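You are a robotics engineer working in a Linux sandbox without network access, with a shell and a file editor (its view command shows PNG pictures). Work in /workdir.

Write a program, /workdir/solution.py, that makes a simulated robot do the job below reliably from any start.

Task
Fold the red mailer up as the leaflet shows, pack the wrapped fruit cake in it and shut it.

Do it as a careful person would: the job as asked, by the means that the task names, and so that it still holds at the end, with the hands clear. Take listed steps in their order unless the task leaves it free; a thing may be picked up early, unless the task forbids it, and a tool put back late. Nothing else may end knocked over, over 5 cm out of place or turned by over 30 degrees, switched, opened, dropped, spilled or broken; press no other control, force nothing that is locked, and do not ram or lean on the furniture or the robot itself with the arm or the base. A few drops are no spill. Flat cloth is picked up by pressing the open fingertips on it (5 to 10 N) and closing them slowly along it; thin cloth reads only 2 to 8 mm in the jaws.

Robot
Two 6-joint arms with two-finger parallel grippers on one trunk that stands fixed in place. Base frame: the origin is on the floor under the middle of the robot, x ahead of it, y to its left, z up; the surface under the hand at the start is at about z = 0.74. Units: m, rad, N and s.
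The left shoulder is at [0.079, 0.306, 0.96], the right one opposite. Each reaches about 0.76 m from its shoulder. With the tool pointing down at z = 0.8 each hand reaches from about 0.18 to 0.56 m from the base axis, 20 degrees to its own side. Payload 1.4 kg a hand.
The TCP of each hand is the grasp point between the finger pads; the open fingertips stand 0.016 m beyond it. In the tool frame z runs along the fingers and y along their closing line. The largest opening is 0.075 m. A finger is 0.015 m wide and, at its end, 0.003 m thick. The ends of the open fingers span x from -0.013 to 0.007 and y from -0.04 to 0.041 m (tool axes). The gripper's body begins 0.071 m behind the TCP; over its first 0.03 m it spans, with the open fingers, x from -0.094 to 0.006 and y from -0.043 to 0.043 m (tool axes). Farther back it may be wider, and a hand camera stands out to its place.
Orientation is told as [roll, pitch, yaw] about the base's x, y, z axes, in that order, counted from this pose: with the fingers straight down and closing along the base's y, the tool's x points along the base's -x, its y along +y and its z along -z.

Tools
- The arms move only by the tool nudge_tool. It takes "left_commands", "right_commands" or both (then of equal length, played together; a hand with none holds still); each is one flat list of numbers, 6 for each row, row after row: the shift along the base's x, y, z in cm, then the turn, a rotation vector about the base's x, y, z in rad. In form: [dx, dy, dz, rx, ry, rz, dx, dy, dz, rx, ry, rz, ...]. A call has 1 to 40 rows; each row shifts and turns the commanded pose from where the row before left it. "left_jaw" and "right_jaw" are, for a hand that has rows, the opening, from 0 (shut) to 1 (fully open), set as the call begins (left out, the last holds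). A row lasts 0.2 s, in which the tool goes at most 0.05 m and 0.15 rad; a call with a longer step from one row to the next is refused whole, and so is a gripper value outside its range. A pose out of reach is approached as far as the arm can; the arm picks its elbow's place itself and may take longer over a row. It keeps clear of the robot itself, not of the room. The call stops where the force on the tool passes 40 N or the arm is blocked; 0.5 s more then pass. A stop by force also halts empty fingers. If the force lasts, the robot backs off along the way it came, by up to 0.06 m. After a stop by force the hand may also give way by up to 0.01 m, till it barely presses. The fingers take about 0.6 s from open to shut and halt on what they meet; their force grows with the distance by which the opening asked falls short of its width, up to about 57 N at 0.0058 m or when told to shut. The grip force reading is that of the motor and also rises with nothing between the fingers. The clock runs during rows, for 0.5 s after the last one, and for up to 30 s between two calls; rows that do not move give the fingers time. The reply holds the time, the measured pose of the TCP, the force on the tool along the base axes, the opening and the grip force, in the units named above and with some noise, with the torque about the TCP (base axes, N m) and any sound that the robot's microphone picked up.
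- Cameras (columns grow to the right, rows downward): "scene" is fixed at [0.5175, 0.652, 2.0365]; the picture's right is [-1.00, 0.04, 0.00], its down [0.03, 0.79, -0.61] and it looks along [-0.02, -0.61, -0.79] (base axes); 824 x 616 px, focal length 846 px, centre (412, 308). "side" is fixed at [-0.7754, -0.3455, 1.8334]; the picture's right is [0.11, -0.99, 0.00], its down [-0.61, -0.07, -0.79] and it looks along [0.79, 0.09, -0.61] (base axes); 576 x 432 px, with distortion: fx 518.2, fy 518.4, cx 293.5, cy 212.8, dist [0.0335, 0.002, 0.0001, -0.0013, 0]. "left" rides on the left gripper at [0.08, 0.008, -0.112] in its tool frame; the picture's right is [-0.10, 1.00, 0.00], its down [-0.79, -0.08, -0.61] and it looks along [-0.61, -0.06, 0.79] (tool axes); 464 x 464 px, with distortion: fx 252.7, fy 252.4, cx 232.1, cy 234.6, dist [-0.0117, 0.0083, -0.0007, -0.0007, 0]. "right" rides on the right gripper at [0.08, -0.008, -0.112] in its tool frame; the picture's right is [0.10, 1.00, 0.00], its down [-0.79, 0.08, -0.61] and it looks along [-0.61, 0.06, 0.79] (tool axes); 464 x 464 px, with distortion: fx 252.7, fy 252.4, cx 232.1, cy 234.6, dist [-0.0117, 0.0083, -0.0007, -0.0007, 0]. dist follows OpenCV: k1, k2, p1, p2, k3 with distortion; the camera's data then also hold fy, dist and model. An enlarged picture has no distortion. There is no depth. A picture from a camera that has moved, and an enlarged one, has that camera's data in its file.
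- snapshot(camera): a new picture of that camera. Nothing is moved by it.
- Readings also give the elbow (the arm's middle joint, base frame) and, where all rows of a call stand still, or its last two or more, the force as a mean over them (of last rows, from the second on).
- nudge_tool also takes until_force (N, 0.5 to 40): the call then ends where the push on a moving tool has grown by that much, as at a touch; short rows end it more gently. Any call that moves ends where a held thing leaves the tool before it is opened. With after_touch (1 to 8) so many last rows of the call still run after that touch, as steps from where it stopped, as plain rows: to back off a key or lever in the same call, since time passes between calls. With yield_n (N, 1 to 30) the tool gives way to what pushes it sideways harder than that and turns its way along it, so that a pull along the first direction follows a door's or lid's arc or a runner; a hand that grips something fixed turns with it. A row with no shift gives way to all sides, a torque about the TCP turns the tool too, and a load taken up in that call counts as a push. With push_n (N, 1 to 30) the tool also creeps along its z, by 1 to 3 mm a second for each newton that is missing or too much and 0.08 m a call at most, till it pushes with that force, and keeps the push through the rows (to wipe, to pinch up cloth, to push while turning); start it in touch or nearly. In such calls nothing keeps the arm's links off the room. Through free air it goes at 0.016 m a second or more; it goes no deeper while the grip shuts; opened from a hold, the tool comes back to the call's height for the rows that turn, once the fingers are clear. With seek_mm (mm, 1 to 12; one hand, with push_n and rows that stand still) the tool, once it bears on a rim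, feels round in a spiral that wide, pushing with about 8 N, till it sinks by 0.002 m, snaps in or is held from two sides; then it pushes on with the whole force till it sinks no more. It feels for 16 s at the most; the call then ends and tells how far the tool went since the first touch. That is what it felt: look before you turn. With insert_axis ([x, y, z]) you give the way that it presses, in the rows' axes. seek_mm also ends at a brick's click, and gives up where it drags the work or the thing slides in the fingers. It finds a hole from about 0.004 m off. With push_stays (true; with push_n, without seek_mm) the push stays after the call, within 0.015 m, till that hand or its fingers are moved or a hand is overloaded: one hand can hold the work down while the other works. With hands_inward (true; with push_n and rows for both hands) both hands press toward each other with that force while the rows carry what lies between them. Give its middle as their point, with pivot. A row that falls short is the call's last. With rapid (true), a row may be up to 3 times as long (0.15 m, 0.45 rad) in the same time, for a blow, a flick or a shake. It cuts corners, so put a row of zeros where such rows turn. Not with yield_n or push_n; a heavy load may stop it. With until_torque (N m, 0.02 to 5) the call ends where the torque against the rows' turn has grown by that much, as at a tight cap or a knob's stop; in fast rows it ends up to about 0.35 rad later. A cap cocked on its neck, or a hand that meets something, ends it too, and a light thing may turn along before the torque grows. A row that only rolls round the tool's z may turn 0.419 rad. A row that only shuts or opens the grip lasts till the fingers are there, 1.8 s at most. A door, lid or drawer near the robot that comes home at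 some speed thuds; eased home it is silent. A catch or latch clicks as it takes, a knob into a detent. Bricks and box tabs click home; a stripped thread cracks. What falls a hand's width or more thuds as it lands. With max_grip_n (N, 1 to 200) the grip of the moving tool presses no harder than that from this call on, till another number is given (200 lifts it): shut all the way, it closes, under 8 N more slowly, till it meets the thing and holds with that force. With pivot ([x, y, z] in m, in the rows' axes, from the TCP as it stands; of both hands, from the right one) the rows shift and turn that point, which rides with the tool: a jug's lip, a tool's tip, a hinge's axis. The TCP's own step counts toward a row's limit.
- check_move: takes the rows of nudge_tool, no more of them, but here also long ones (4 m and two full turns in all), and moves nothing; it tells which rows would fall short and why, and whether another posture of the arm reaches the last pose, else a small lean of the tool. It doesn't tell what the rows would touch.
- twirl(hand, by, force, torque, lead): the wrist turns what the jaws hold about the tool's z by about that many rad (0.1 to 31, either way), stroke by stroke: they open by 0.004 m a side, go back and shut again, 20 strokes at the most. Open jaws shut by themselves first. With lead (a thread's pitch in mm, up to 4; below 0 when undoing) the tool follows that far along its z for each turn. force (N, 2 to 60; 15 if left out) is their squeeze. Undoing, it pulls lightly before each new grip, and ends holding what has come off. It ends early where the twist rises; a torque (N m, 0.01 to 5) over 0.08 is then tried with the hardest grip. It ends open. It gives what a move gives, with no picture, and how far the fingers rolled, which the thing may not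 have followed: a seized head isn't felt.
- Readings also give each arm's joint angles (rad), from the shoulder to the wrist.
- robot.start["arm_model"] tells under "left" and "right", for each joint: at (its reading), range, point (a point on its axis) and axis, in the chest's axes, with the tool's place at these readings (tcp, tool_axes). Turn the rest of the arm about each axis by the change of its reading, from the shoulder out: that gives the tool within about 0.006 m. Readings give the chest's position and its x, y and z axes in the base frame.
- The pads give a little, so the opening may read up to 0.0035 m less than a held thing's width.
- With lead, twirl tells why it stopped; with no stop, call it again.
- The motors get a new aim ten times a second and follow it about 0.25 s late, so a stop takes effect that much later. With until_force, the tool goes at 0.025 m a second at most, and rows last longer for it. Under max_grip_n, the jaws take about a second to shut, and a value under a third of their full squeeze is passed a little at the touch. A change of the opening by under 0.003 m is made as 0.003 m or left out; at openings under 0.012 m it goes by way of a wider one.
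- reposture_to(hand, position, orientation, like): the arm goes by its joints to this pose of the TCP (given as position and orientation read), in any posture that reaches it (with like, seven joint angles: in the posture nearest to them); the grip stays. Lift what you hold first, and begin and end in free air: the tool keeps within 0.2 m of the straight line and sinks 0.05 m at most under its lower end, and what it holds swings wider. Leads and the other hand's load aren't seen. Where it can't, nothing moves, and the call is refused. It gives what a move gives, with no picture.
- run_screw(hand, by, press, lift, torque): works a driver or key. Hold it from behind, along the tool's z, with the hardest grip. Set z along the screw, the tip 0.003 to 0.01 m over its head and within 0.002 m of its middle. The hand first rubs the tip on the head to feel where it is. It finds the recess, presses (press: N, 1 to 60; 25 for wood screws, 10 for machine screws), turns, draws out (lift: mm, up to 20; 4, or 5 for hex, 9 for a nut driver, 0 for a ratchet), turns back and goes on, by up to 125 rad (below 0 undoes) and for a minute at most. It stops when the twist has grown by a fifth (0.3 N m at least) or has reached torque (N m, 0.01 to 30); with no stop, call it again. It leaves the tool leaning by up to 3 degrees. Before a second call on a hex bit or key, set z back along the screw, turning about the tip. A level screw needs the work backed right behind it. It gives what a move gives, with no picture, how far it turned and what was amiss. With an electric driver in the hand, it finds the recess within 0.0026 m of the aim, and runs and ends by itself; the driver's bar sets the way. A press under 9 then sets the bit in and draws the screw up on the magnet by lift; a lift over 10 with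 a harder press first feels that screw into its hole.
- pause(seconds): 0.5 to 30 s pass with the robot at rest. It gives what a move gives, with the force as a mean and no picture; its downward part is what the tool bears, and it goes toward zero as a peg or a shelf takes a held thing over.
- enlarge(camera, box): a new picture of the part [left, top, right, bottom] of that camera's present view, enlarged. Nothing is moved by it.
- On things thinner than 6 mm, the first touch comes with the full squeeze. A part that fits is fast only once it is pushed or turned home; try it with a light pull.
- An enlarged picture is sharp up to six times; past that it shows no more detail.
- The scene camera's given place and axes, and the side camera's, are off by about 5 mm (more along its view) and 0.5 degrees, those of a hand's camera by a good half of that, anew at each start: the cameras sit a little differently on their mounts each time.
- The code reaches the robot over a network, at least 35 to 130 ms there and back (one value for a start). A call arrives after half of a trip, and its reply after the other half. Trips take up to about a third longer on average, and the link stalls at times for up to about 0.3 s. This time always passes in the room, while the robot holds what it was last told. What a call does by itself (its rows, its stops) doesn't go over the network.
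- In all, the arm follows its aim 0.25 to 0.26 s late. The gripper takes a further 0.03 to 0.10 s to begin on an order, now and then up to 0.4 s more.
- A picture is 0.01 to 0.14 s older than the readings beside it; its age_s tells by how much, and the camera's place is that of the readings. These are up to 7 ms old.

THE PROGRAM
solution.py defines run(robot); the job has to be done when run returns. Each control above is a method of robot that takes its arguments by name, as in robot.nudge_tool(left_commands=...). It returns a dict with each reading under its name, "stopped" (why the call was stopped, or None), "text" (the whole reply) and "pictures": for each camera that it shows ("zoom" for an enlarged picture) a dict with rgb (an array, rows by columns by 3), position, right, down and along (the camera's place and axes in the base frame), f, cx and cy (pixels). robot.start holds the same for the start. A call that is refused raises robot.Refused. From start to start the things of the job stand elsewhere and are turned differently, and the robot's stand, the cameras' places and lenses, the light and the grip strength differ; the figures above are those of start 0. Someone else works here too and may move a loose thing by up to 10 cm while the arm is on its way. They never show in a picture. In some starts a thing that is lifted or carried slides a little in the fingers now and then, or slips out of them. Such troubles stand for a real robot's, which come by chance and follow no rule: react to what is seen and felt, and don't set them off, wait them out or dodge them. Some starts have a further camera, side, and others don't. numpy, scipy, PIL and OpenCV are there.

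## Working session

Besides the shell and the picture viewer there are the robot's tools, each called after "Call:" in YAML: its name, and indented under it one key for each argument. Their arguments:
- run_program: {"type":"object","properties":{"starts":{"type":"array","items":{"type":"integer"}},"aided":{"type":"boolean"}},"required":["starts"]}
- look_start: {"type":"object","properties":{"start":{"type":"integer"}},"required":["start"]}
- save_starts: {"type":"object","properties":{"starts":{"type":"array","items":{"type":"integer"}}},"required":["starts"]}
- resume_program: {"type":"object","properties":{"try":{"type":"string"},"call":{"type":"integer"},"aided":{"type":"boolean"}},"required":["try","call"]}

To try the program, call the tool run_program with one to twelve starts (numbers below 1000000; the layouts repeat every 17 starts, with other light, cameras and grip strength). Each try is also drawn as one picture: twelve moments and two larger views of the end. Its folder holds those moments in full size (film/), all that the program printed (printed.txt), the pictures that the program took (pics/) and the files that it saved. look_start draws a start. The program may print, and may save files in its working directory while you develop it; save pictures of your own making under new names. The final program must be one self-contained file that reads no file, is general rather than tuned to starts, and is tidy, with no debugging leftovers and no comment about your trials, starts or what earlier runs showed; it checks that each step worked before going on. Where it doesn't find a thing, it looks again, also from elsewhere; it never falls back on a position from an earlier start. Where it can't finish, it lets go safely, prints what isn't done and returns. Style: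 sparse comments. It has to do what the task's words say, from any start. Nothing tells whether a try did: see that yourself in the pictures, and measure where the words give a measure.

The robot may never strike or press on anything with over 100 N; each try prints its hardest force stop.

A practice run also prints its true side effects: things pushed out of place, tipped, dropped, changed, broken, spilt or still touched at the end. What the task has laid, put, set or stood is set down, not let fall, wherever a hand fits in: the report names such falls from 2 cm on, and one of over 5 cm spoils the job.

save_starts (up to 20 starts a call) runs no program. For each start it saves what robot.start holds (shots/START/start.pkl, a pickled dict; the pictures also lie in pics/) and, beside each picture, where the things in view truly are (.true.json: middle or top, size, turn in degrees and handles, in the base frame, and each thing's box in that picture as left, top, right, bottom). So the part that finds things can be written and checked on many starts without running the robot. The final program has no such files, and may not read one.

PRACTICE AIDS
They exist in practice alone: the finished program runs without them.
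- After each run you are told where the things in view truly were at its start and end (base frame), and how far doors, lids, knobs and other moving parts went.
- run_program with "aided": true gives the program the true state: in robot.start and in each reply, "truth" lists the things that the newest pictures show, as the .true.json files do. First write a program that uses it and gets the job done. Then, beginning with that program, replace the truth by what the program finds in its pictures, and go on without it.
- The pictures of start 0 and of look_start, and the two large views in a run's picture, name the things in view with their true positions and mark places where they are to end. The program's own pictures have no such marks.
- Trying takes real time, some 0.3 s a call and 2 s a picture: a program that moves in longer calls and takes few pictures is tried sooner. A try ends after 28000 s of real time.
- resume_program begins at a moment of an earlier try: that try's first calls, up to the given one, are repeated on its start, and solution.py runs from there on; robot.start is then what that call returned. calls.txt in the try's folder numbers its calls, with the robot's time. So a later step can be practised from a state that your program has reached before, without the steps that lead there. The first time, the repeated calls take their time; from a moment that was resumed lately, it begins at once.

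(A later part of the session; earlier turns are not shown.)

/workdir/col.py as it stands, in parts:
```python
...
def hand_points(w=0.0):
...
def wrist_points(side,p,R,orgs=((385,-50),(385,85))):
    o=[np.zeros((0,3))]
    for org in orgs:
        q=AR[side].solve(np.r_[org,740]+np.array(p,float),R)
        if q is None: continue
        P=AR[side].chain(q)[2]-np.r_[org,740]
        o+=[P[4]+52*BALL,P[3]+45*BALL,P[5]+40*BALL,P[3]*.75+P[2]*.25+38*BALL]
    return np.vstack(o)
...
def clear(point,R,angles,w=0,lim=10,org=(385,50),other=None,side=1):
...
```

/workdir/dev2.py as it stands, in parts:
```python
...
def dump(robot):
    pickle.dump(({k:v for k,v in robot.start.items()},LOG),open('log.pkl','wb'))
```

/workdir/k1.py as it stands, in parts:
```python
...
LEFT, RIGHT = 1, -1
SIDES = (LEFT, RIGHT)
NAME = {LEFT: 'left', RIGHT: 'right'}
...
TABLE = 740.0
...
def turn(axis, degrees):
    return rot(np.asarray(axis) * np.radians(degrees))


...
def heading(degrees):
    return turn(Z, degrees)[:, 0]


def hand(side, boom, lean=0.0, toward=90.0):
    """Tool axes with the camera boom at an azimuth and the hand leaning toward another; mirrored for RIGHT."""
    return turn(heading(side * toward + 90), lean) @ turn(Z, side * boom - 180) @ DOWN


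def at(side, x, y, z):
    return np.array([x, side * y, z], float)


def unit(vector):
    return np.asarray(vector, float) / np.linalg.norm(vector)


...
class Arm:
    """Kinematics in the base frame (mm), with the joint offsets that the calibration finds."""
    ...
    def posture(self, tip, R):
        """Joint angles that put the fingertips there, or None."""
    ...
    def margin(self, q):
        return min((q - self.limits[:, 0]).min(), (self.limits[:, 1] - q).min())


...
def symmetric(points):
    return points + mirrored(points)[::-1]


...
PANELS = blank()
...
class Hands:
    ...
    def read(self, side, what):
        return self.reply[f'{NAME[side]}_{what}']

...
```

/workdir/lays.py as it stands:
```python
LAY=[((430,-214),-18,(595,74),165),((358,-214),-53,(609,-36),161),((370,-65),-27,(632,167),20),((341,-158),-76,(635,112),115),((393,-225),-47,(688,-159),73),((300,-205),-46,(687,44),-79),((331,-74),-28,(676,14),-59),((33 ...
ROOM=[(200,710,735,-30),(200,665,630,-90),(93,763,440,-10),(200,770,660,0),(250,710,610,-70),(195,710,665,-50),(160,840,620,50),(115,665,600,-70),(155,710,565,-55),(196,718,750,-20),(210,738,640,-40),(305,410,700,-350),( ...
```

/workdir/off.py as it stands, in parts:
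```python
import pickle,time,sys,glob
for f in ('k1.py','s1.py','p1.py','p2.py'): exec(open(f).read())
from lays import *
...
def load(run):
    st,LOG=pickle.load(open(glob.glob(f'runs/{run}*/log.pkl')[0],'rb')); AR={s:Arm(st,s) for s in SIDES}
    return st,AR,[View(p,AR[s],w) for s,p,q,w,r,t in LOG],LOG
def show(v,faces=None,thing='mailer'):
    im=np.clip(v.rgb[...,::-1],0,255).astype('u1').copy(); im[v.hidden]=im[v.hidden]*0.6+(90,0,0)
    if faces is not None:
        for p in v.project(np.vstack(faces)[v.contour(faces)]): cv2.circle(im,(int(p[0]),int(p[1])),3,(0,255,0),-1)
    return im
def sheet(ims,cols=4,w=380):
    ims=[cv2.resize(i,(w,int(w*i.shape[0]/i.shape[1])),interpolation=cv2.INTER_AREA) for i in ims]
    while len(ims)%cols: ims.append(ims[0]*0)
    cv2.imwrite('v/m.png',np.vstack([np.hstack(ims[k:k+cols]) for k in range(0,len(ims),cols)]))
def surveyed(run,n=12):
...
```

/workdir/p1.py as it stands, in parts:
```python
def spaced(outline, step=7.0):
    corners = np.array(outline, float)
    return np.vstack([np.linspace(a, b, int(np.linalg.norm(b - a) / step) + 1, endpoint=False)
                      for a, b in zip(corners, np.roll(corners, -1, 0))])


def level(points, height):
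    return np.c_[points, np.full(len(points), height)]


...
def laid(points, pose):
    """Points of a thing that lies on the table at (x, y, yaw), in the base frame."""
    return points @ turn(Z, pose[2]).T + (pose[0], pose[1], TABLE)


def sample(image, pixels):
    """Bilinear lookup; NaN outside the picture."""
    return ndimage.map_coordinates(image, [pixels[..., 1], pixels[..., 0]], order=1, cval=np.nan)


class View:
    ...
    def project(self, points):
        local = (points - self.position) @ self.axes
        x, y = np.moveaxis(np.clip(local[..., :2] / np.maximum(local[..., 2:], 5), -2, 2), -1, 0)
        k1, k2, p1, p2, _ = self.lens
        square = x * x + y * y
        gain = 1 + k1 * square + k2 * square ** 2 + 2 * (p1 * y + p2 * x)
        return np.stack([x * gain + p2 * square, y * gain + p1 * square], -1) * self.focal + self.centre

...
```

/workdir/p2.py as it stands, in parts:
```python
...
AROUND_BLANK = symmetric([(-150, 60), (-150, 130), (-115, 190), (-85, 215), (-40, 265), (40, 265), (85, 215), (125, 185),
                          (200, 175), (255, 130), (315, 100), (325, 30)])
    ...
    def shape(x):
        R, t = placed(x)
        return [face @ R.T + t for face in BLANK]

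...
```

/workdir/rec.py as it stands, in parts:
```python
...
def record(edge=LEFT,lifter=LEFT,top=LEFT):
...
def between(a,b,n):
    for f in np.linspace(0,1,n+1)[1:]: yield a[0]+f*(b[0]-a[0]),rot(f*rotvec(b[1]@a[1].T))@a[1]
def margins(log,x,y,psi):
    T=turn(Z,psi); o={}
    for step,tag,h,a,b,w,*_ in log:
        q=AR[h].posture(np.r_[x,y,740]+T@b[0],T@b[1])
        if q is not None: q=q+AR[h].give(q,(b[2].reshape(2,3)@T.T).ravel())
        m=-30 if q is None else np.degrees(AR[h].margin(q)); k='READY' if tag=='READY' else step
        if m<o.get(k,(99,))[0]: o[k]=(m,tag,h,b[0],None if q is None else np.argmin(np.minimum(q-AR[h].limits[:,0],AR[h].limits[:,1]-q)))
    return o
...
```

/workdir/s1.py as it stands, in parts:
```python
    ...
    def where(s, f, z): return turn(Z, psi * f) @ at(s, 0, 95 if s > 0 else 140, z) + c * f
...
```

```bash
cd /workdir && cat mont.py; ls shots/2 shots/2/pics; cat shots/2/pics/000_scene.true.json | head -c 2500; python3 mont.py 3 520 shots/2/pics/000_scene.png shots/7/pics/000_scene.png shots/11/pics/000_scene.png shots/4/pics/000_scene.png shots/12/pics/000_scene.png shots/16/pics/000_scene.png
```

```text
import cv2,glob,sys,numpy as np
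def mont(files,out,cols=3,w=600,label=True):
    ims=[]
    for f in files:
        im=cv2.imread(f) if isinstance(f,str) else f
        s=min(w/im.shape[1],w*0.75/im.shape[0]) if im.shape[0]!=im.shape[1] else w*0.75/im.shape[0]
        im=cv2.resize(im,None,fx=s,fy=s,interpolation=cv2.INTER_AREA if s<1 else cv2.INTER_CUBIC)
        c=np.zeros((int(w*.75)+1,w+1,3),np.uint8); c[:im.shape[0],:im.shape[1]]=im
        if label and isinstance(f,str): cv2.putText(c,f.split('/')[-1][:-4],(3,14),0,0.5,(0,255,255),1)
        ims.append(c)
    while len(ims)%cols: ims.append(ims[0]*0)
    cv2.imwrite(out,np.vstack([np.hstack(ims[i:i+cols]) for i in range(0,len(ims),cols)]))
if __name__=='__main__':
    mont(sys.argv[3:],'v/m.png',int(sys.argv[1]),int(sys.argv[2]))
shots/2:
pics
start.pkl

shots/2/pics:
000_left.json
000_left.png
000_left.true.json
000_right.json
000_right.png
000_right.true.json
000_scene.json
000_scene.png
000_scene.true.json
000_side.json
000_side.png
000_side.true.json
{"time_s": 0.0, "things": [{"name": "red mailer", "centre": [0.37, -0.065, 0.741], "size": [0.216, 0.123, 0.003], "yaw": -117.0, "tilt": 0, "foot_top_z": [0.74, 0.743], "box": [353, 261, 503, 367]}, {"name": "wrapped fruit cake", "centre": [0.632, 0.167, 0.759], "size": [0.15, 0.055, 0.038], "yaw": 20.0, "tilt": 0, "foot_top_z": [0.74, 0.778], "box": [552, 402, 639, 515]}, {"name": "red mailer inside", "top": [0.374, -0.066, 0.743], "size": [0.172, 0.096], "yaw": -117.0}, {"name": "red mailer left front ear", "centre": [0.35, 0.095, 0.741], "handles": [[0.363, 0.113, 0.741]], "moves": "turns", "axis": [0.89, -0.46, 0.0], "pivot": [0.335, 0.072, 0.741], "now": -0.0, "shut_open": [90.0, 0.0], "box": [502, 281, 543, 319]}, {"name": "red mailer right outer wall", "centre": [0.306, -0.189, 0.741], "moves":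 "turns", "axis": [-0.89, 0.46, 0.0], "pivot": [0.321, -0.161, 0.741], "now": 0.0, "shut_open": [90.0, 0.0], "box": [320, 247, 388, 314]}, {"name": "red mailer right front ear", "centre": [0.228, -0.14, 0.741], "handles": [[0.222, -0.162, 0.741]], "moves": "turns", "axis": [-0.89, 0.46, 0.0], "pivot": [0.239, -0.115, 0.741], "now": -0.0, "shut_open": [90.0, 0.0], "box": [364, 232, 406, 261]}, {"name": "red mailer right wall top", "centre": [0.29, -0.22, 0.741], "moves": "turns", "axis": [-0.89, 0.46, 0.0], "pivot": [0.292, -0.217, 0.741], "now": 0.0, "shut_open": [90.0, 0.0], "box": [318, 248, 356, 298]}, {"name": "red mailer front wall", "centre": [0.288, -0.022, 0.741], "moves": "turns", "axis": [0.46, 0.89, 0.0], "pivot": [0.316, -0.036, 0.741], "now": 0.0, "shut_open": [90.0, 0.0], "box": [390, 237, 516, 308]}, {"name": "red mailer right inner wall", "centre": [0.275, -0.25, 0.741], "handles": [[0.264, -0.271, 0.741]], "moves": "turns", "axis": [-0.89, 0.46, 0.0], "pivot": [0.289, -0.223, 0.741], "now": 0.0, "shut_open": [90.0, 0.0], "box": [289, 237, 353, 296]}, {"name": "red mailer right back ear", "centre": [0.391, -0.224, 0.741], "handles": [[0.378, -0.242, 0.741]], "moves": "turns", "axis": [-0.89, 0.46, 0.0], "pivot": [0.406, -0.201, 0.741], "now": 0.0, "shut_open": [90.0, 0.0], "box": [311, 303, 354, 342]}, {"name": "red mailer left outer wall", "centre": [0.435, 0.06, 0.741], "moves": "turns", "axis": [0.89, -0.46, 0.0], "pivot": [0.42, 0.032, 0.741], "now": 0.0, "shut_open": [90.0, 0.0], "box": [472, 308, 539, 384]}, {"name": "red mailer left wall top", "centre": [0.451, 0.091, 0.741], "moves": "turns", "axis": [0.89, -0.46, 0.0], "pivot": [0.449,
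```

View /workdir/v/m.png

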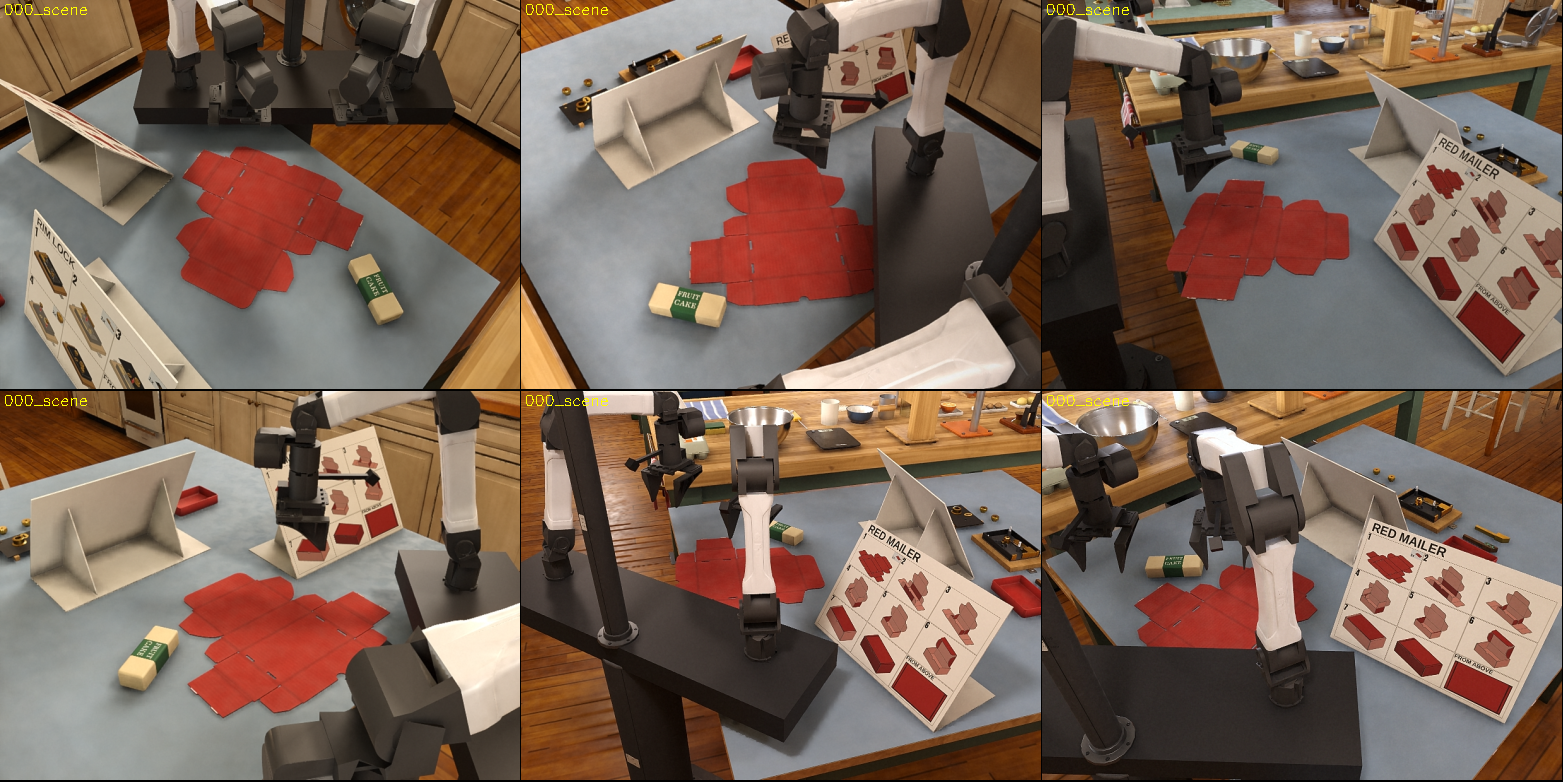

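```bash
cd /workdir && sed -i "s/('k1.py','s1.py','p1.py','p2.py')/('k1.py','f1.py','p1.py','p2.py')/" off.py && cat > p3.py <<'EOF'


def cake_dots(xs):
    return np.array([(x, y, z) for x in xs for y in (-15, 15) for z in (12, 28)], float)


CAKE_PATTERN = [('cream', cake_dots((-62, -45))), ('green', cake_dots((-14, 14))), ('cream', cake_dots((45, 62)))]
CELL = 4.0
CORNER = np.array([120, -700])
MAP = np.stack(np.meshgrid(np.arange(CORNER[0], 1000, CELL), np.arange(CORNER[1], 700, CELL), TABLE, indexing='ij'), -1)[:, :, 0]


def table_votes(views, pose):
    """For each cell of MAP, how many pictures show the table there and how many show something else."""
    yes, no = np.zeros((2, *MAP.shape[:2]))
    ring = laid(level(spaced(AROUND_BLANK), 0), pose)
    for view in views:
        total = view.rgb.sum(2) + 20
        r, g, b = cv2.split(view.rgb / total[..., None])
        traits = [np.where(view.hidden, np.nan, trait) for trait in ((r - b) / 0.045, (2 * g - r - b) / 0.05, np.log(total) / 1.1)]
        usual = np.array([sample(trait, view.project(ring)) for trait in traits])
        if np.isfinite(usual[0]).sum() < 25:
            continue
        pixels = view.project(MAP)
        odd = np.max([np.abs(sample(trait, pixels) - mean) for trait, mean in zip(traits, np.nanpercentile(usual, 40, 1))], 0)
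        yes += odd < 1
        no += odd > 1
    return yes, no
EOF
cat > t18.py <<'EOF'
exec(open('off.py').read()); exec(open('p3.py').read())
ims=[]; D={}
for run in ('065_start2','065_start5','065_start13','066_start10','066_start14'):
    i,AR,V,p=surveyed(run); yes,no=table_votes(V,p)
    im=np.zeros((*yes.shape,3),'u1'); im[...,1]=np.clip(yes*50,0,255); im[...,2]=np.clip(no*50,0,255); ims.append(cv2.resize(im[::-1,::-1],None,fx=2,fy=2,interpolation=0)); D[i]=(yes,no,p)
    print(run,p)
pickle.dump(D,open('/tmp/maps.pkl','wb'))
sheet(ims,2,700)
EOF
python3 t18.py
```

```text
065_start2 [366.7 -72.9 -28.8]
065_start5 [ 310.6 -190.3  -44.1]
065_start13 [458.4 -37.7 -71.8]
066_start10 [ 366.2 -132.9  -17.7]
066_start14 [373.1 -11.4 -22.1]
```

View /workdir/v/m.png

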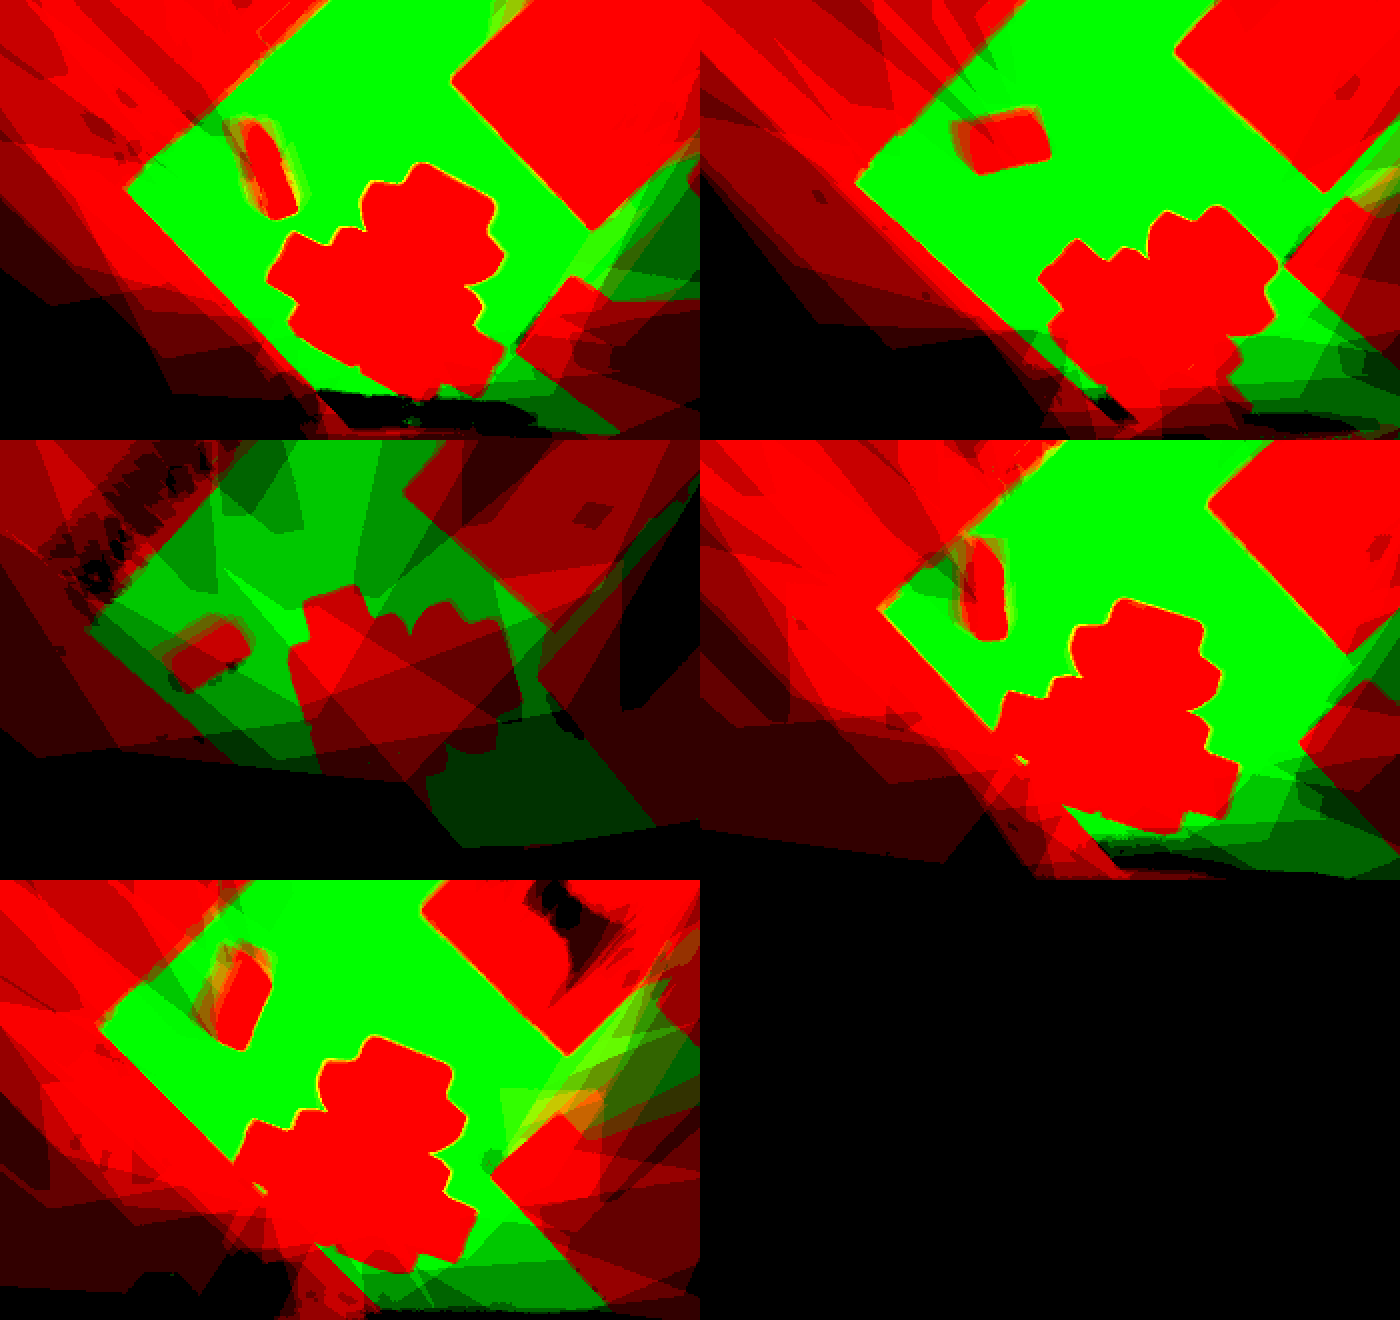

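```bash
cd /workdir && cat > t19.py <<'EOF'
import pickle,itertools
for f in ('k1.py','f1.py'): exec(open(f).read())
from lays import *
ST=pickle.load(open('shots/2/start.pkl','rb')); AR={s:Arm(ST,s) for s in SIDES}
def grasps(c,yaw,extra=0):
    o=[]
    for s,flip,along,lean,cross,skew in itertools.product(SIDES,(0,180),(0,25,50),(25,35,44),(0,-10,10,-20,20),(0,-12,12)):
        a=yaw+flip; R=turn(heading(a),cross)@hand(s,s*(a+skew),lean,s*(a+skew)); p=np.r_[c,760]+along*heading(a)
        p=p+extra*unit((p-AR[s].points[0])*(1,1,0))
        q=AR[s].posture(p,R)
        if q is not None and AR[s].margin(q)>0.1: o.append((along/25+abs(cross)/8+abs(skew)/8+lean/40,NAME[s][0],along,lean,cross,skew))
    return min(o)[1:] if o else None
for i,(b,psi,c,yaw) in enumerate(LAY): print(i,c,yaw,[grasps(c,yaw,e) for e in (0,15,30)])
EOF
python3 t19.py
```

```text
0 (595, 74) 165 [('l', 0, 25, 0, 0), ('l', 0, 25, 0, 0), ('l', 0, 35, 0, 0)]
1 (609, -36) 161 [('r', 0, 35, 0, 0), ('l', 0, 44, 0, 0), ('l', 0, 44, 0, 0)]
2 (632, 167) 20 [('l', 0, 25, 0, 0), ('l', 0, 35, 0, 0), ('l', 0, 35, 0, 0)]
3 (635, 112) 115 [('l', 0, 35, 0, 0), ('l', 0, 44, 0, 0), ('l', 25, 44, 0, 0)]
4 (688, -159) 73 [('r', 25, 44, 10, 0), ('r', 0, 35, 20, 0), ('r', 25, 44, 20, 0)]
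5 (687, 44) -79 [('l', 25, 44, -20, 0), ('l', 0, 44, -20, 12), ('l', 25, 44, -20, 12)]
6 (676, 14) -59 [('l', 50, 44, 0, 0), ('l', 25, 44, -10, 0), ('l', 50, 44, -10, 0)]
7 (541, 62) 173 [('l', 0, 25, 0, 0), ('l', 0, 25, 0, 0), ('l', 0, 25, 0, 0)]
8 (610, 103) -93 [('l', 0, 25, -10, 0), ('l', 0, 35, -10, 0), ('l', 0, 25, -20, 0)]
9 (607, 118) -55 [('l', 0, 25, 0, 0), ('l', 0, 35, 0, 0), ('l', 0, 35, 0, 0)]
10 (666, 137) 6 [('l', 0, 35, 0, 0), ('l', 0, 44, 0, 0), ('l', 0, 44, 0, 0)]
11 (615, 187) 133 [('l', 0, 25, 0, 0), ('l', 0, 25, 0, 0), ('l', 0, 35, 0, 0)]
12 (694, 6) -96 [('r', 25, 44, 20, -12), None, None]
13 (561, 253) -61 [('l', 0, 25, 0, 0), ('l', 0, 25, 0, 0), ('l', 0, 25, 0, 0)]
14 (745, 204) -23 [('l', 25, 44, 0, 0), ('l', 50, 44, 0, 0), ('l', 50, 44, 0, 0)]
15 (598, 229) 130 [('l', 0, 25, 0, 0), ('l', 0, 25, 0, 0), ('l', 0, 25, 0, 0)]
16 (535, 40) -85 [('l', 0, 25, 0, 0), ('l', 0, 25, 0, 0), ('l', 0, 35, 0, 0)]
```

```bash
cd /workdir && cat > t20.py <<'EOF'
exec(open('rec.py').read().split("if __name__")[0])
ims=[]
for lifter in (LEFT,RIGHT):
    log,S=record(LEFT,lifter,lifter); low=np.full((200,240),999.); early=low.copy()
    for step,tag,h,a,b,w,*_ in log:
        for p,R in between(a,b,max(1,int(np.linalg.norm(a[0]-b[0])/15))):
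            W=np.vstack([hand_points(w)@R.T+p,wrist_points(h,p,R,((390,0),))]); i=np.clip(((480-W[:,0])/4).astype(int),0,199); j=np.clip(((480-W[:,1])/4).astype(int),0,239)
            np.minimum.at(low,(i,j),W[:,2])
            if step[:4] not in('wing','flap','lid','tuck'): np.minimum.at(early,(i,j),W[:,2])
    low=ndimage.minimum_filter(low,2); early=ndimage.minimum_filter(early,2)
    im=np.zeros((200,240,3),'u1')+255; im[low<280]=(220,220,220); im[low<200]=(170,170,170); im[low<125]=(230,170,100); im[early<55]=(0,160,255); im[early<42]=(0,0,255)
    im=cv2.resize(im,None,fx=3,fy=3,interpolation=0); px=lambda x,y:(int((480-y)*.75),int((480-x)*.75))
    for k in PANELS: cv2.polylines(im,[np.int32([px(*p) for p in PANELS[k][3]])],True,(0,0,0))
    for v in range(-400,401,100): cv2.line(im,px(v,-480),px(v,480),(0,150,0)); cv2.line(im,px(-480,v),px(480,v),(0,150,0))
    ims.append(im)
cv2.imwrite('v/m.png',np.hstack(ims))
EOF
python3 t20.py
```

```text
(no output)
```

View /workdir/v/m.png

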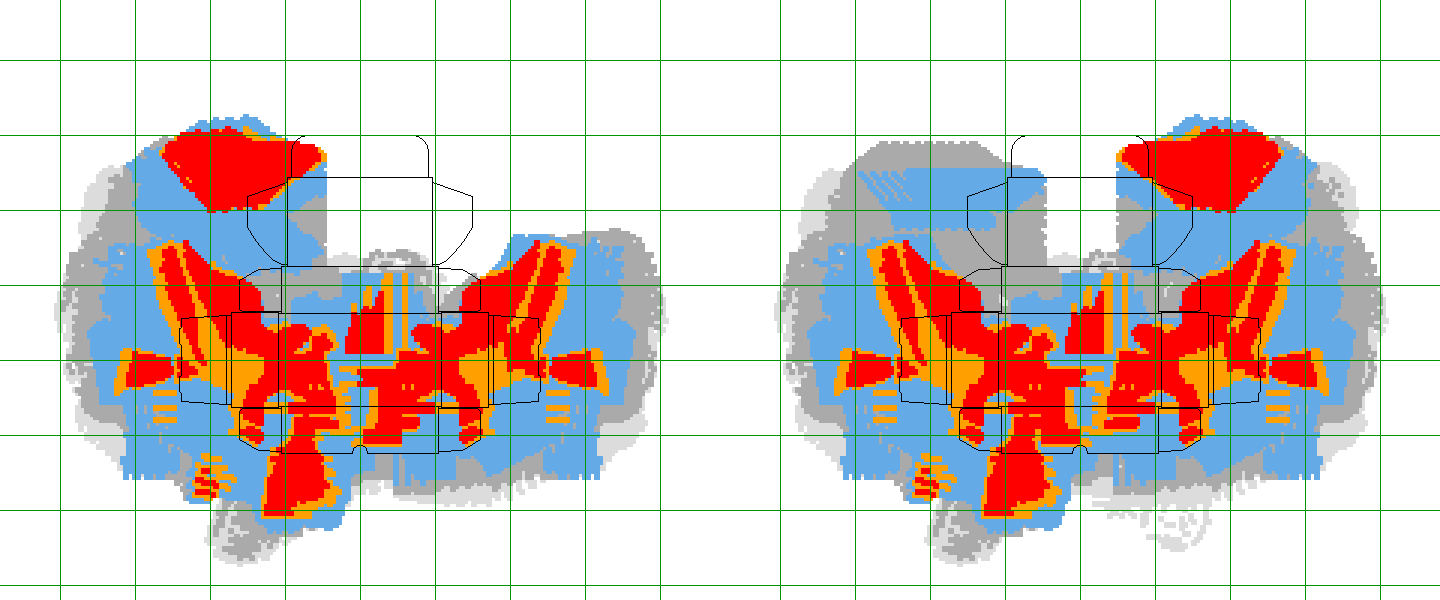

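```bash
cd /workdir && cat > t21.py <<'EOF'
exec(open('off.py').read())
i,AR,V,p=surveyed('066_start14')
u,v=heading(-45),heading(45); c=np.array([406,-284,740.])
def model(lean=20,L=282,W=400):
    top=c+L*(np.sin(np.radians(lean))*u+np.cos(np.radians(lean))*Z)
    return [np.array([c,top,top-W*v,c-W*v]),np.array([c,c+190*u,c+190*u-W*v,c-W*v])]
ims=[]
for k in (2,3,4,5,6,7,8,10):
    im=show(V[k])
    for f in model():
        P=np.vstack([np.linspace(a,b,30) for a,b in zip(f,np.roll(f,-1,0))]); P=P[(P-V[k].position)@V[k].axes[:,2]>30]
        for q in V[k].project(P): cv2.circle(im,(int(q[0]),int(q[1])),4,(0,255,0),-1)
    ims.append(im)
sheet(ims,4,380)
EOF
python3 t21.py
```

```text
(no output)
```

View /workdir/v/m.png

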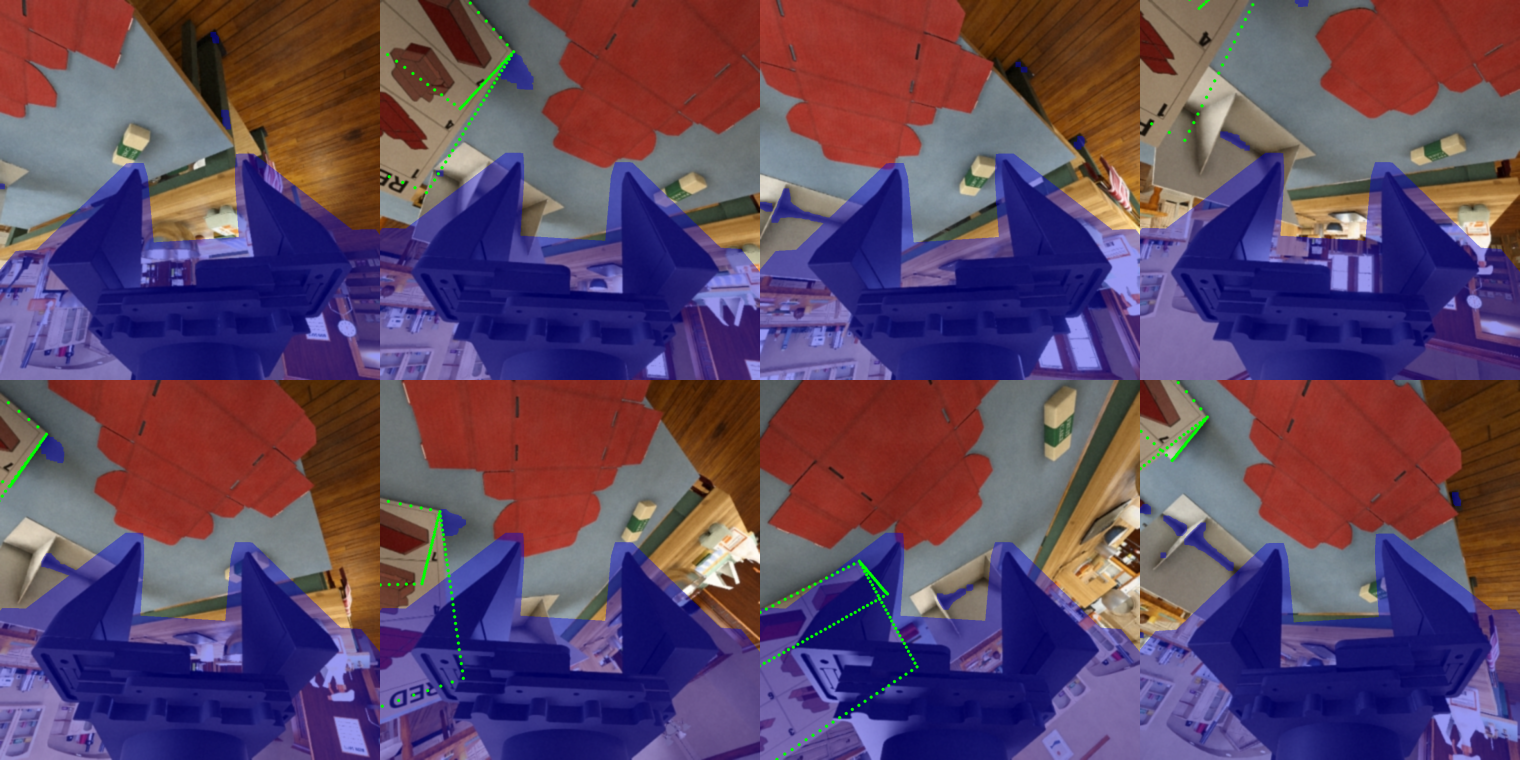

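```bash
cd /workdir
cat >> p3.py <<'EOF'


def placed(points, poses):
    """Points (x, y) of a thing at many poses at once."""
    poses, points = np.atleast_2d(poses), np.array(points, float)
    spots = (poses[:, :1] + 1j * poses[:, 1:2]) + np.exp(1j * np.radians(poses[:, 2:])) * (points[:, 0] + 1j * points[:, 1])
    return np.stack([spots.real, spots.imag], -1)


def grid(*ranges):
    return np.stack(np.meshgrid(*[np.arange(*r, dtype=float) for r in ranges]), -1).reshape(-1, len(ranges))


def area(outlines):
    mask = np.zeros(MAP.shape[:2], np.uint8)
    for outline in outlines:
        cv2.fillPoly(mask, [np.int32((outline - CORNER)[:, ::-1] / CELL + 0.5)], 1)
    return mask > 0


def clearance(mask):
    """A function that tells how far points lie outside the masked cells."""
    field = (ndimage.distance_transform_edt(~mask) - ndimage.distance_transform_edt(mask)) * CELL
    return lambda points: ndimage.map_coordinates(field, np.moveaxis(points - CORNER, -1, 0) / CELL, order=1, mode='nearest')


def short(values, wanted):
    return np.maximum(wanted - values, 0)


OUTLINE = symmetric([(-124, 105), (-106, 161), (-63, 171), (-56, 238), (56, 238), (63, 171), (177, 150), (218, 150), (244, 95), (299, 85)])
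CAKE_OUTLINE = symmetric([(-75, 28), (0, 28), (75, 28)])
ELBOW_ROOM = [(-150, 310), (-80, 365), (0, 385), (90, 385), (160, 350)]
LIFTER_ROOM = [(250, 300), (300, 270), (320, 180)]


class Room:
    """The table's near edge and the things that stand about, as the survey shows them."""

    def __init__(self, yes, no, pose, cake):
        known = clearance(area([*placed(OUTLINE, pose), *placed(CAKE_OUTLINE, cake)]))(MAP[..., :2])
        table, other = (yes > 0.5 * no) & (known > 6), (yes <= 0.5 * no) & (no > 0) & (known > 14)
        table = ndimage.binary_opening(table, iterations=2)
        found = []
        for angle in np.arange(-60, 60, 0.5):
            depth = ((MAP[..., :2] @ heading(angle)[:2] + 1000) / 2).astype(int)
            on_table, beside = (np.cumsum(np.bincount(depth[part & (MAP[..., 0] > 180)], minlength=1200)) for part in (table, other))
            scores = np.minimum(np.roll(on_table, -10) - on_table, beside - np.roll(beside, 10)) - on_table
            found.append((scores.max(), angle, 2 * scores.argmax() - 998))
        _, angle, self.offset = max(found)
        self.inward, self.edge = heading(angle)[:2], LEFT if angle < 0 else RIGHT
        self.clear = clearance(ndimage.binary_opening(other & (self.depth(MAP[..., :2]) > 10), iterations=3))

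    def depth(self, points):
        """How far points lie inside the table's edge."""
        return points @ self.inward - self.offset

    def crowding(self, points, poses, wanted=25):
        return (short(self.clear(placed(points, poses)), wanted) ** 2).sum(1)

    def strain(self, poses):
        """How awkward it is for the arms to work on the mailer at these poses."""
        x, y, yaw = poses.T
        return ((x - 392) / 14) ** 2 + ((yaw + 2) / 5) ** 2 + (short(-np.abs(y + 10), -50) / 30) ** 2

    def edge_pose(self):
        """Where a corner of the front wall juts over the table's edge."""
        poses = grid((370, 425, 2), (-140, 110, 4), (-10, 9, 2))
        jutting = -self.depth(placed([(-124, self.edge * 78)], poses)[:, 0])
        return poses[(self.strain(poses) + ((jutting - 26) / 3) ** 2 + self.crowding(OUTLINE, poses) / 200).argmin()]

    def work_pose(self):
        """Where the hands have the most room around the mailer, and which of them gets under the lid."""
        poses = grid((370, 435, 4), (-140, 100, 4), (-10, 9, 2))
        cost = self.strain(poses) + (short(self.depth(placed([(-61, self.edge * 108)], poses)[:, 0]), 0) / 4) ** 2
        cost += self.crowding(symmetric(ELBOW_ROOM) + [(250, self.edge * 300)], poses) / 150
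        costs = [cost + self.crowding(np.multiply(LIFTER_ROOM, (1, s)), poses) / 150 + short(s * poses[:, 1], -20) / 50 for s in SIDES]
        side, best = np.unravel_index(np.argmin(costs), np.shape(costs))
        return poses[best], SIDES[side]
EOF
cat > syn.py <<'EOF'
"""synthetic rooms + 3D clearances"""
exec(open('rec.py').read().split("if __name__")[0])
for f in ('p1.py','p2.py','p3.py'): exec(open(f).read())
from lays import *
def frame(i): return (heading(0),heading(90)) if i==11 else (heading(-45),heading(45))
def synth(i):
    u,v=frame(i); ue,vc,lu,lv=ROOM[i]; U,V=MAP@u,MAP@v; pose=np.r_[LAY[i][0],LAY[i][1]].astype(float); cake=np.r_[LAY[i][2],LAY[i][3]].astype(float)
    t=(U>ue)&(V<vc)&~((U>lu)&(U<lu+200)&(V<lv)&(V>lv-400))&~((U>ue+622)&(V>vc-710)&(V<vc-290))&~area([*placed(OUTLINE,pose),*placed(CAKE_OUTLINE,cake)])
    return Room(t*5.,~t*5.,pose,cake),pose,cake
def gaps(i,P):
    u,v=frame(i); ue,vc,lu,lv=ROOM[i]; U,V,H=P@u,P@v,P[:,2]; s,c=np.sin(.44),np.cos(.44)
    a,n=(U-lu)*s+H*c,(U-lu)*c-H*s
    leaf=np.sqrt(n**2+(a-np.clip(a,0,290))**2+np.maximum(V-lv,0)**2); k=leaf.argmin(); hit=(leaf<6)
    return (leaf.min() if not hit.any() else (V[hit]-lv).min()),np.where((V>vc)&(H<110),-np.minimum(V-vc,110-H),np.hypot(np.maximum(vc-V,0),np.maximum(H-110,0))).min(),np.hypot(np.maximum(ue+622-U,0),np.maximum(V-vc+290,0)).min(),np.hypot(np.maximum(P[:,0]-170,0),np.maximum(np.maximum(np.abs(H-100)-25,np.abs(P[:,1])-420),0)).min()
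def cloud(log,steps=None):
    o=[]
    for step,tag,h,a,b,w,*_ in log:
        if steps and not steps(step): continue
        for p,R in between(a,b,max(1,int(np.linalg.norm(a[0]-b[0])/20))):
            W=np.vstack([hand_points(w)[::3]@R.T+p,wrist_points(h,p,R,((390,0),))]); o.append(W[(np.abs(W[:,1])>220)|(W[:,0]>200)|(W[:,0]<-130)])
    return np.unique(np.round(np.vstack(o)/4),axis=0)*4
if __name__=='__main__':
    D=pickle.load(open('/tmp/maps.pkl','rb'))
    for i,(yes,no,p) in D.items():
        r=Room(yes,no,p,np.r_[LAY[i][2],LAY[i][3]].astype(float)); print('real',i,np.degrees(np.arctan2(*r.inward[::-1])),r.offset,ROOM[i][0],r.edge_pose(),r.work_pose())
    L={s:record(LEFT,s,s)[0] for s in SIDES}; C={s:cloud(L[s],lambda n:n!='front') for s in SIDES}; CA=cloud(L[1],lambda n:n=='front')
    for i in range(17):
        r,pose,cake=synth(i); A=r.edge_pose(); B,s=r.work_pose(); mA=margins([l for l in L[1] if l[0]=='front'],*A)['front'][0]; mB=margins([l for l in L[s] if l[0]!='front'],*B); k=min(mB,key=lambda k:mB[k][0] if mB[k][0]>-30 else 99)
        print(i,'A',A,'%.0f'%mA,np.array(gaps(i,laid(CA,A)-TABLE*Z)),'B',B,NAME[s][0],np.array(gaps(i,laid(C[s],B)-TABLE*Z)),k,'%.0f'%mB[k][0],[k for k in mB if mB[k][0]==-30])
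EOF
python3 syn.py
```

```text
real 2 -46.5 100 93 [388.  68.  -2.] (array([390.,  48.,   0.]), 1)
real 5 -42.5 202 195 [392. -48.  -2.] (array([390., -60.,  -2.]), -1)
real 13 -41.5 112 88 [380.  80.  -2.] (array([394.,  52.,  -2.]), 1)
real 10 -2.0 196 210 [ 370. -120.    8.] (array([ 434., -140.,  -10.]), -1)
real 14 -45.0 140 145 [392.  28.  -2.] (array([422.,  68.,  -8.]), 1)
0 A [390. -56.  -2.] 28 [327. 332. 276.   0.] B [390. -60.  -2.] r [145.  80.  82.  57.] creaseA 10 []
1 A [390. -56.  -2.] 28 [253. 295. 276.   0.] B [390. -60.  -2.] r [107.  39.  82.  57.] creaseA 10 []
2 A [384.  80.  -2.] 4 [193. 300. 270.   0.] B [390.  52.  -4.] l [ 42.  47. 113.  51.] creaseB 9 []
3 A [390. -56.  -2.] 28 [256. 380. 276.   0.] B [394. -56.  -2.] r [ 75. 133.  82.  60.] creaseA 11 []
4 A [ 402. -116.    0.] 39 [172. 365. 268.   4.] B [ 402. -108.   -8.] r [ 30. 104. 100.  43.] lift 7 ['back', 'creaseA']
5 A [392. -48.  -2.] 27 [274. 326. 276.   0.] B [390. -60.  -2.] r [106.  80.  77.  57.] creaseA 10 []
6 A [392.   0.  -2.] 18 [254. 402. 275.   0.] B [394.   0.  -2.] l [ 68. 157. 135.  60.] creaseB 18 []
7 A [388.  60.  -2.] 7 [324. 229. 275.   0.] B [390. -48.  -2.] r [85. 32.  5. 57.] creaseA 13 []
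8 A [392.   8.  -2.] 16 [241. 294. 275.   0.] B [390. -20.  -2.] l [ 79.  45. 119.  57.] creaseA 17 []
9 A [392. -52.  -2.] 28 [341. 335. 274.   0.] B [390. -60.  -2.] r [153.  88.  78.  57.] creaseA 10 []
10 A [ 370. -140.    8.] 38 [170. 444. 207.   0.] B [ 434. -140.  -10.] r [ -6. 133.  19.  65.] READY 3 ['lift', 'back', 'square', 'creaseA']
11 A [404. -60.   0.] 32 [401. 242. 459.   6.] B [390. -20.  -2.] l [185.  74. 208.  57.] creaseA 17 []
12 A [388.  52.  -2.] 9 [138. 372. 274.   0.] B [410.  76.  -4.] l [ 25.  87. 143.  71.] creaseB -3 []
13 A [380.  88.  -2.] 2 [321. 337. 273.   0.] B [390.  12.  -2.] l [ 72. 122.  74.  57.] creaseB 17 []
14 A [390.  16.  -2.] 15 [159. 410. 272.   0.] B [426.  64.  -6.] l [  7. 109. 154.  77.] creaseB -4 ['lift', 'back']
15 A [380.  88.  -2.] 2 [271. 336. 275.   0.] B [394.  48.  -2.] l [62. 93. 99. 60.] creaseB 10 []
16 A [384.  76.  -2.] 5 [257. 271. 274.   0.] B [390. -12.  -2.] l [52. 54. 69. 57.] creaseA 18 []
```

```bash
cd /workdir && cat > t22.py <<'EOF'
exec(open('syn.py').read().split("if __name__")[0])
log=[l for l in record()[0] if l[0]=='front' and l[1]!='READY']; CA=cloud(log)
for ue in (88,145,200,250):
  for xf in (270,285,300):
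    o=[]
    for psi in (0,-10,-20,-30,-40):
        F=np.array([xf,xf-1.414*(ue-26)]); A=np.r_[F-turn(Z,psi)[:2,:2]@(-124,78),psi]; m=margins(log,*A)['front']
        o.append('(%.0f,%.0f) m%.0f%s%s sh%.0f'%(*A[:2],m[0],NAME[m[2]][0],m[4],gaps(0,laid(CA,A)-TABLE*Z)[3]))
    print(ue,xf,*o,sep=' | ')
EOF
python3 t22.py
```

```text
Traceback (most recent call last):
  File "/workdir/t22.py", line 1, in <module>
    exec(open('syn.py').read().split("if __name__")[0])
    ~~~~^^^^^^^^^^^^^^^^^^^^^^^^^^^^^^^^^^^^^^^^^^^^^^^
  File "<string>", line 2
    exec(open('rec.py').read().split("
                                     ^
SyntaxError: unterminated string literal (detected at line 2)
```

```bash
cd /workdir && sed -i "1s/.*/exec(open('syn.py').read().split('\\\\nif __name__')[0])/" t22.py && python3 t22.py
```

```text
88 | 270 | (394,104) m3l2 sh0 | (379,84) m5l2 sh0 | (360,67) m8l2 sh0 | (338,53) m10l5 sh0 | (315,43) m-5l5 sh0
88 | 285 | (409,119) m-30rNone sh11 | (394,99) m8l2 sh13 | (375,82) m11l2 sh10 | (353,68) m4l5 sh11 | (330,58) m-11l5 sh14
88 | 300 | (424,134) m-30rNone sh26 | (409,114) m11l2 sh28 | (390,97) m12l5 sh25 | (368,83) m-2l5 sh26 | (345,73) m-16l5 sh29
145 | 270 | (394,24) m14l2 sh0 | (379,3) m14l2 sh0 | (360,-14) m15l2 sh0 | (338,-28) m17l2 sh0 | (315,-38) m20l5 sh0
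145 | 285 | (409,39) m14l2 sh11 | (394,18) m15l2 sh13 | (375,1) m16l2 sh10 | (353,-13) m19l2 sh11 | (330,-23) m14l5 sh14
145 | 300 | (424,54) m15l2 sh26 | (409,33) m16l2 sh28 | (390,16) m18l2 sh25 | (368,2) m21l2 sh26 | (345,-8) m8l5 sh29
200 | 270 | (394,-54) m29l2 sh0 | (379,-74) m28l2 sh0 | (360,-92) m28l2 sh0 | (338,-106) m29l2 sh0 | (315,-115) m31l2 sh0
200 | 285 | (409,-39) m28l2 sh11 | (394,-59) m27l2 sh13 | (375,-77) m27l2 sh10 | (353,-91) m29l2 sh11 | (330,-100) m30l5 sh14
200 | 300 | (424,-24) m28l2 sh26 | (409,-44) m27l2 sh28 | (390,-62) m28l2 sh25 | (368,-76) m29l2 sh26 | (345,-85) m25l5 sh29
250 | 270 | (394,-125) m40r3 sh0 | (379,-145) m43l2 sh0 | (360,-162) m42l2 sh0 | (338,-176) m37l3 sh0 | (315,-186) m30l3 sh0
250 | 285 | (409,-110) m38r3 sh11 | (394,-130) m42l2 sh13 | (375,-147) m41l2 sh10 | (353,-161) m36l3 sh11 | (330,-171) m29l3 sh14
250 | 300 | (424,-95) m36r3 sh26 | (409,-115) m41l2 sh28 | (390,-132) m40l3 sh25 | (368,-146) m34l3 sh26 | (345,-156) m28l3 sh29
```

```bash
cd /workdir && cat > t22.py <<'EOF'
exec(open('syn.py').read().split('\nif __name__')[0])
for top in (LEFT,):
  log=[l for l in record(LEFT,top,top)[0] if l[0] not in('front','lift','back') and l[1]!='READY']; C=cloud(log)
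  for x,y in ((405,50),(420,65),(440,85)):
    for psi in (-10,-4,2,8):
        A=(x,y,psi); m=margins(log,*A); print(A,'leaf14 %.0f'%gaps(14,laid(C,A)-TABLE*Z)[0],*['%s:%s %.0f%s%s'%(k,v[1],v[0],NAME[v[2]][0],v[4]) for k,v in m.items() if v[0]<8])
for i,A in ((14,(405,50,-4)),(12,(390,50,-4)),(4,(400,-105,-6))):
  for n in ('earsA','earsB','creaseB','rollA','rollB','wingL','wingR','flap'): print(n,'%.0f'%gaps(i,laid(cloud(log,lambda s:s==n),A)-TABLE*Z)[0],end=' ')
  print()
EOF
python3 t22.py
```

```text
(405, 50, -10) leaf14 -19 creaseB:let go 4r3
(405, 50, -4) leaf14 -9 creaseB:let go 7r3
(405, 50, 2) leaf14 2
(405, 50, 8) leaf14 13
(420, 65, -10) leaf14 2 creaseB:let go -7r3
(420, 65, -4) leaf14 10 creaseB:let go -1r3
(420, 65, 2) leaf14 15 creaseB:let go 4r3
(420, 65, 8) leaf14 25 creaseB:let go 7r3
(440, 85, -10) leaf14 24 earsA:at ear 8r5 earsB:at ear -30lNone square:behind -30lNone creaseA:rolled 7l5 creaseB:None -30rNone
(440, 85, -4) leaf14 30 creaseB:None -30rNone
(440, 85, 2) leaf14 37 creaseB:let go -30rNone
(440, 85, 8) leaf14 41 creaseB:let go -30rNone
earsA -9 earsB 99 creaseB 116 rollA 204 rollB 23 wingL 141 wingR 58 flap 119 
earsA -5 earsB 91 creaseB 72 rollA 153 rollB 8 wingL 89 wingR 39 flap 88 
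earsA 35 earsB 136 creaseB 133 rollA 217 rollB 51 wingL 153 wingR 92 flap 141 
```

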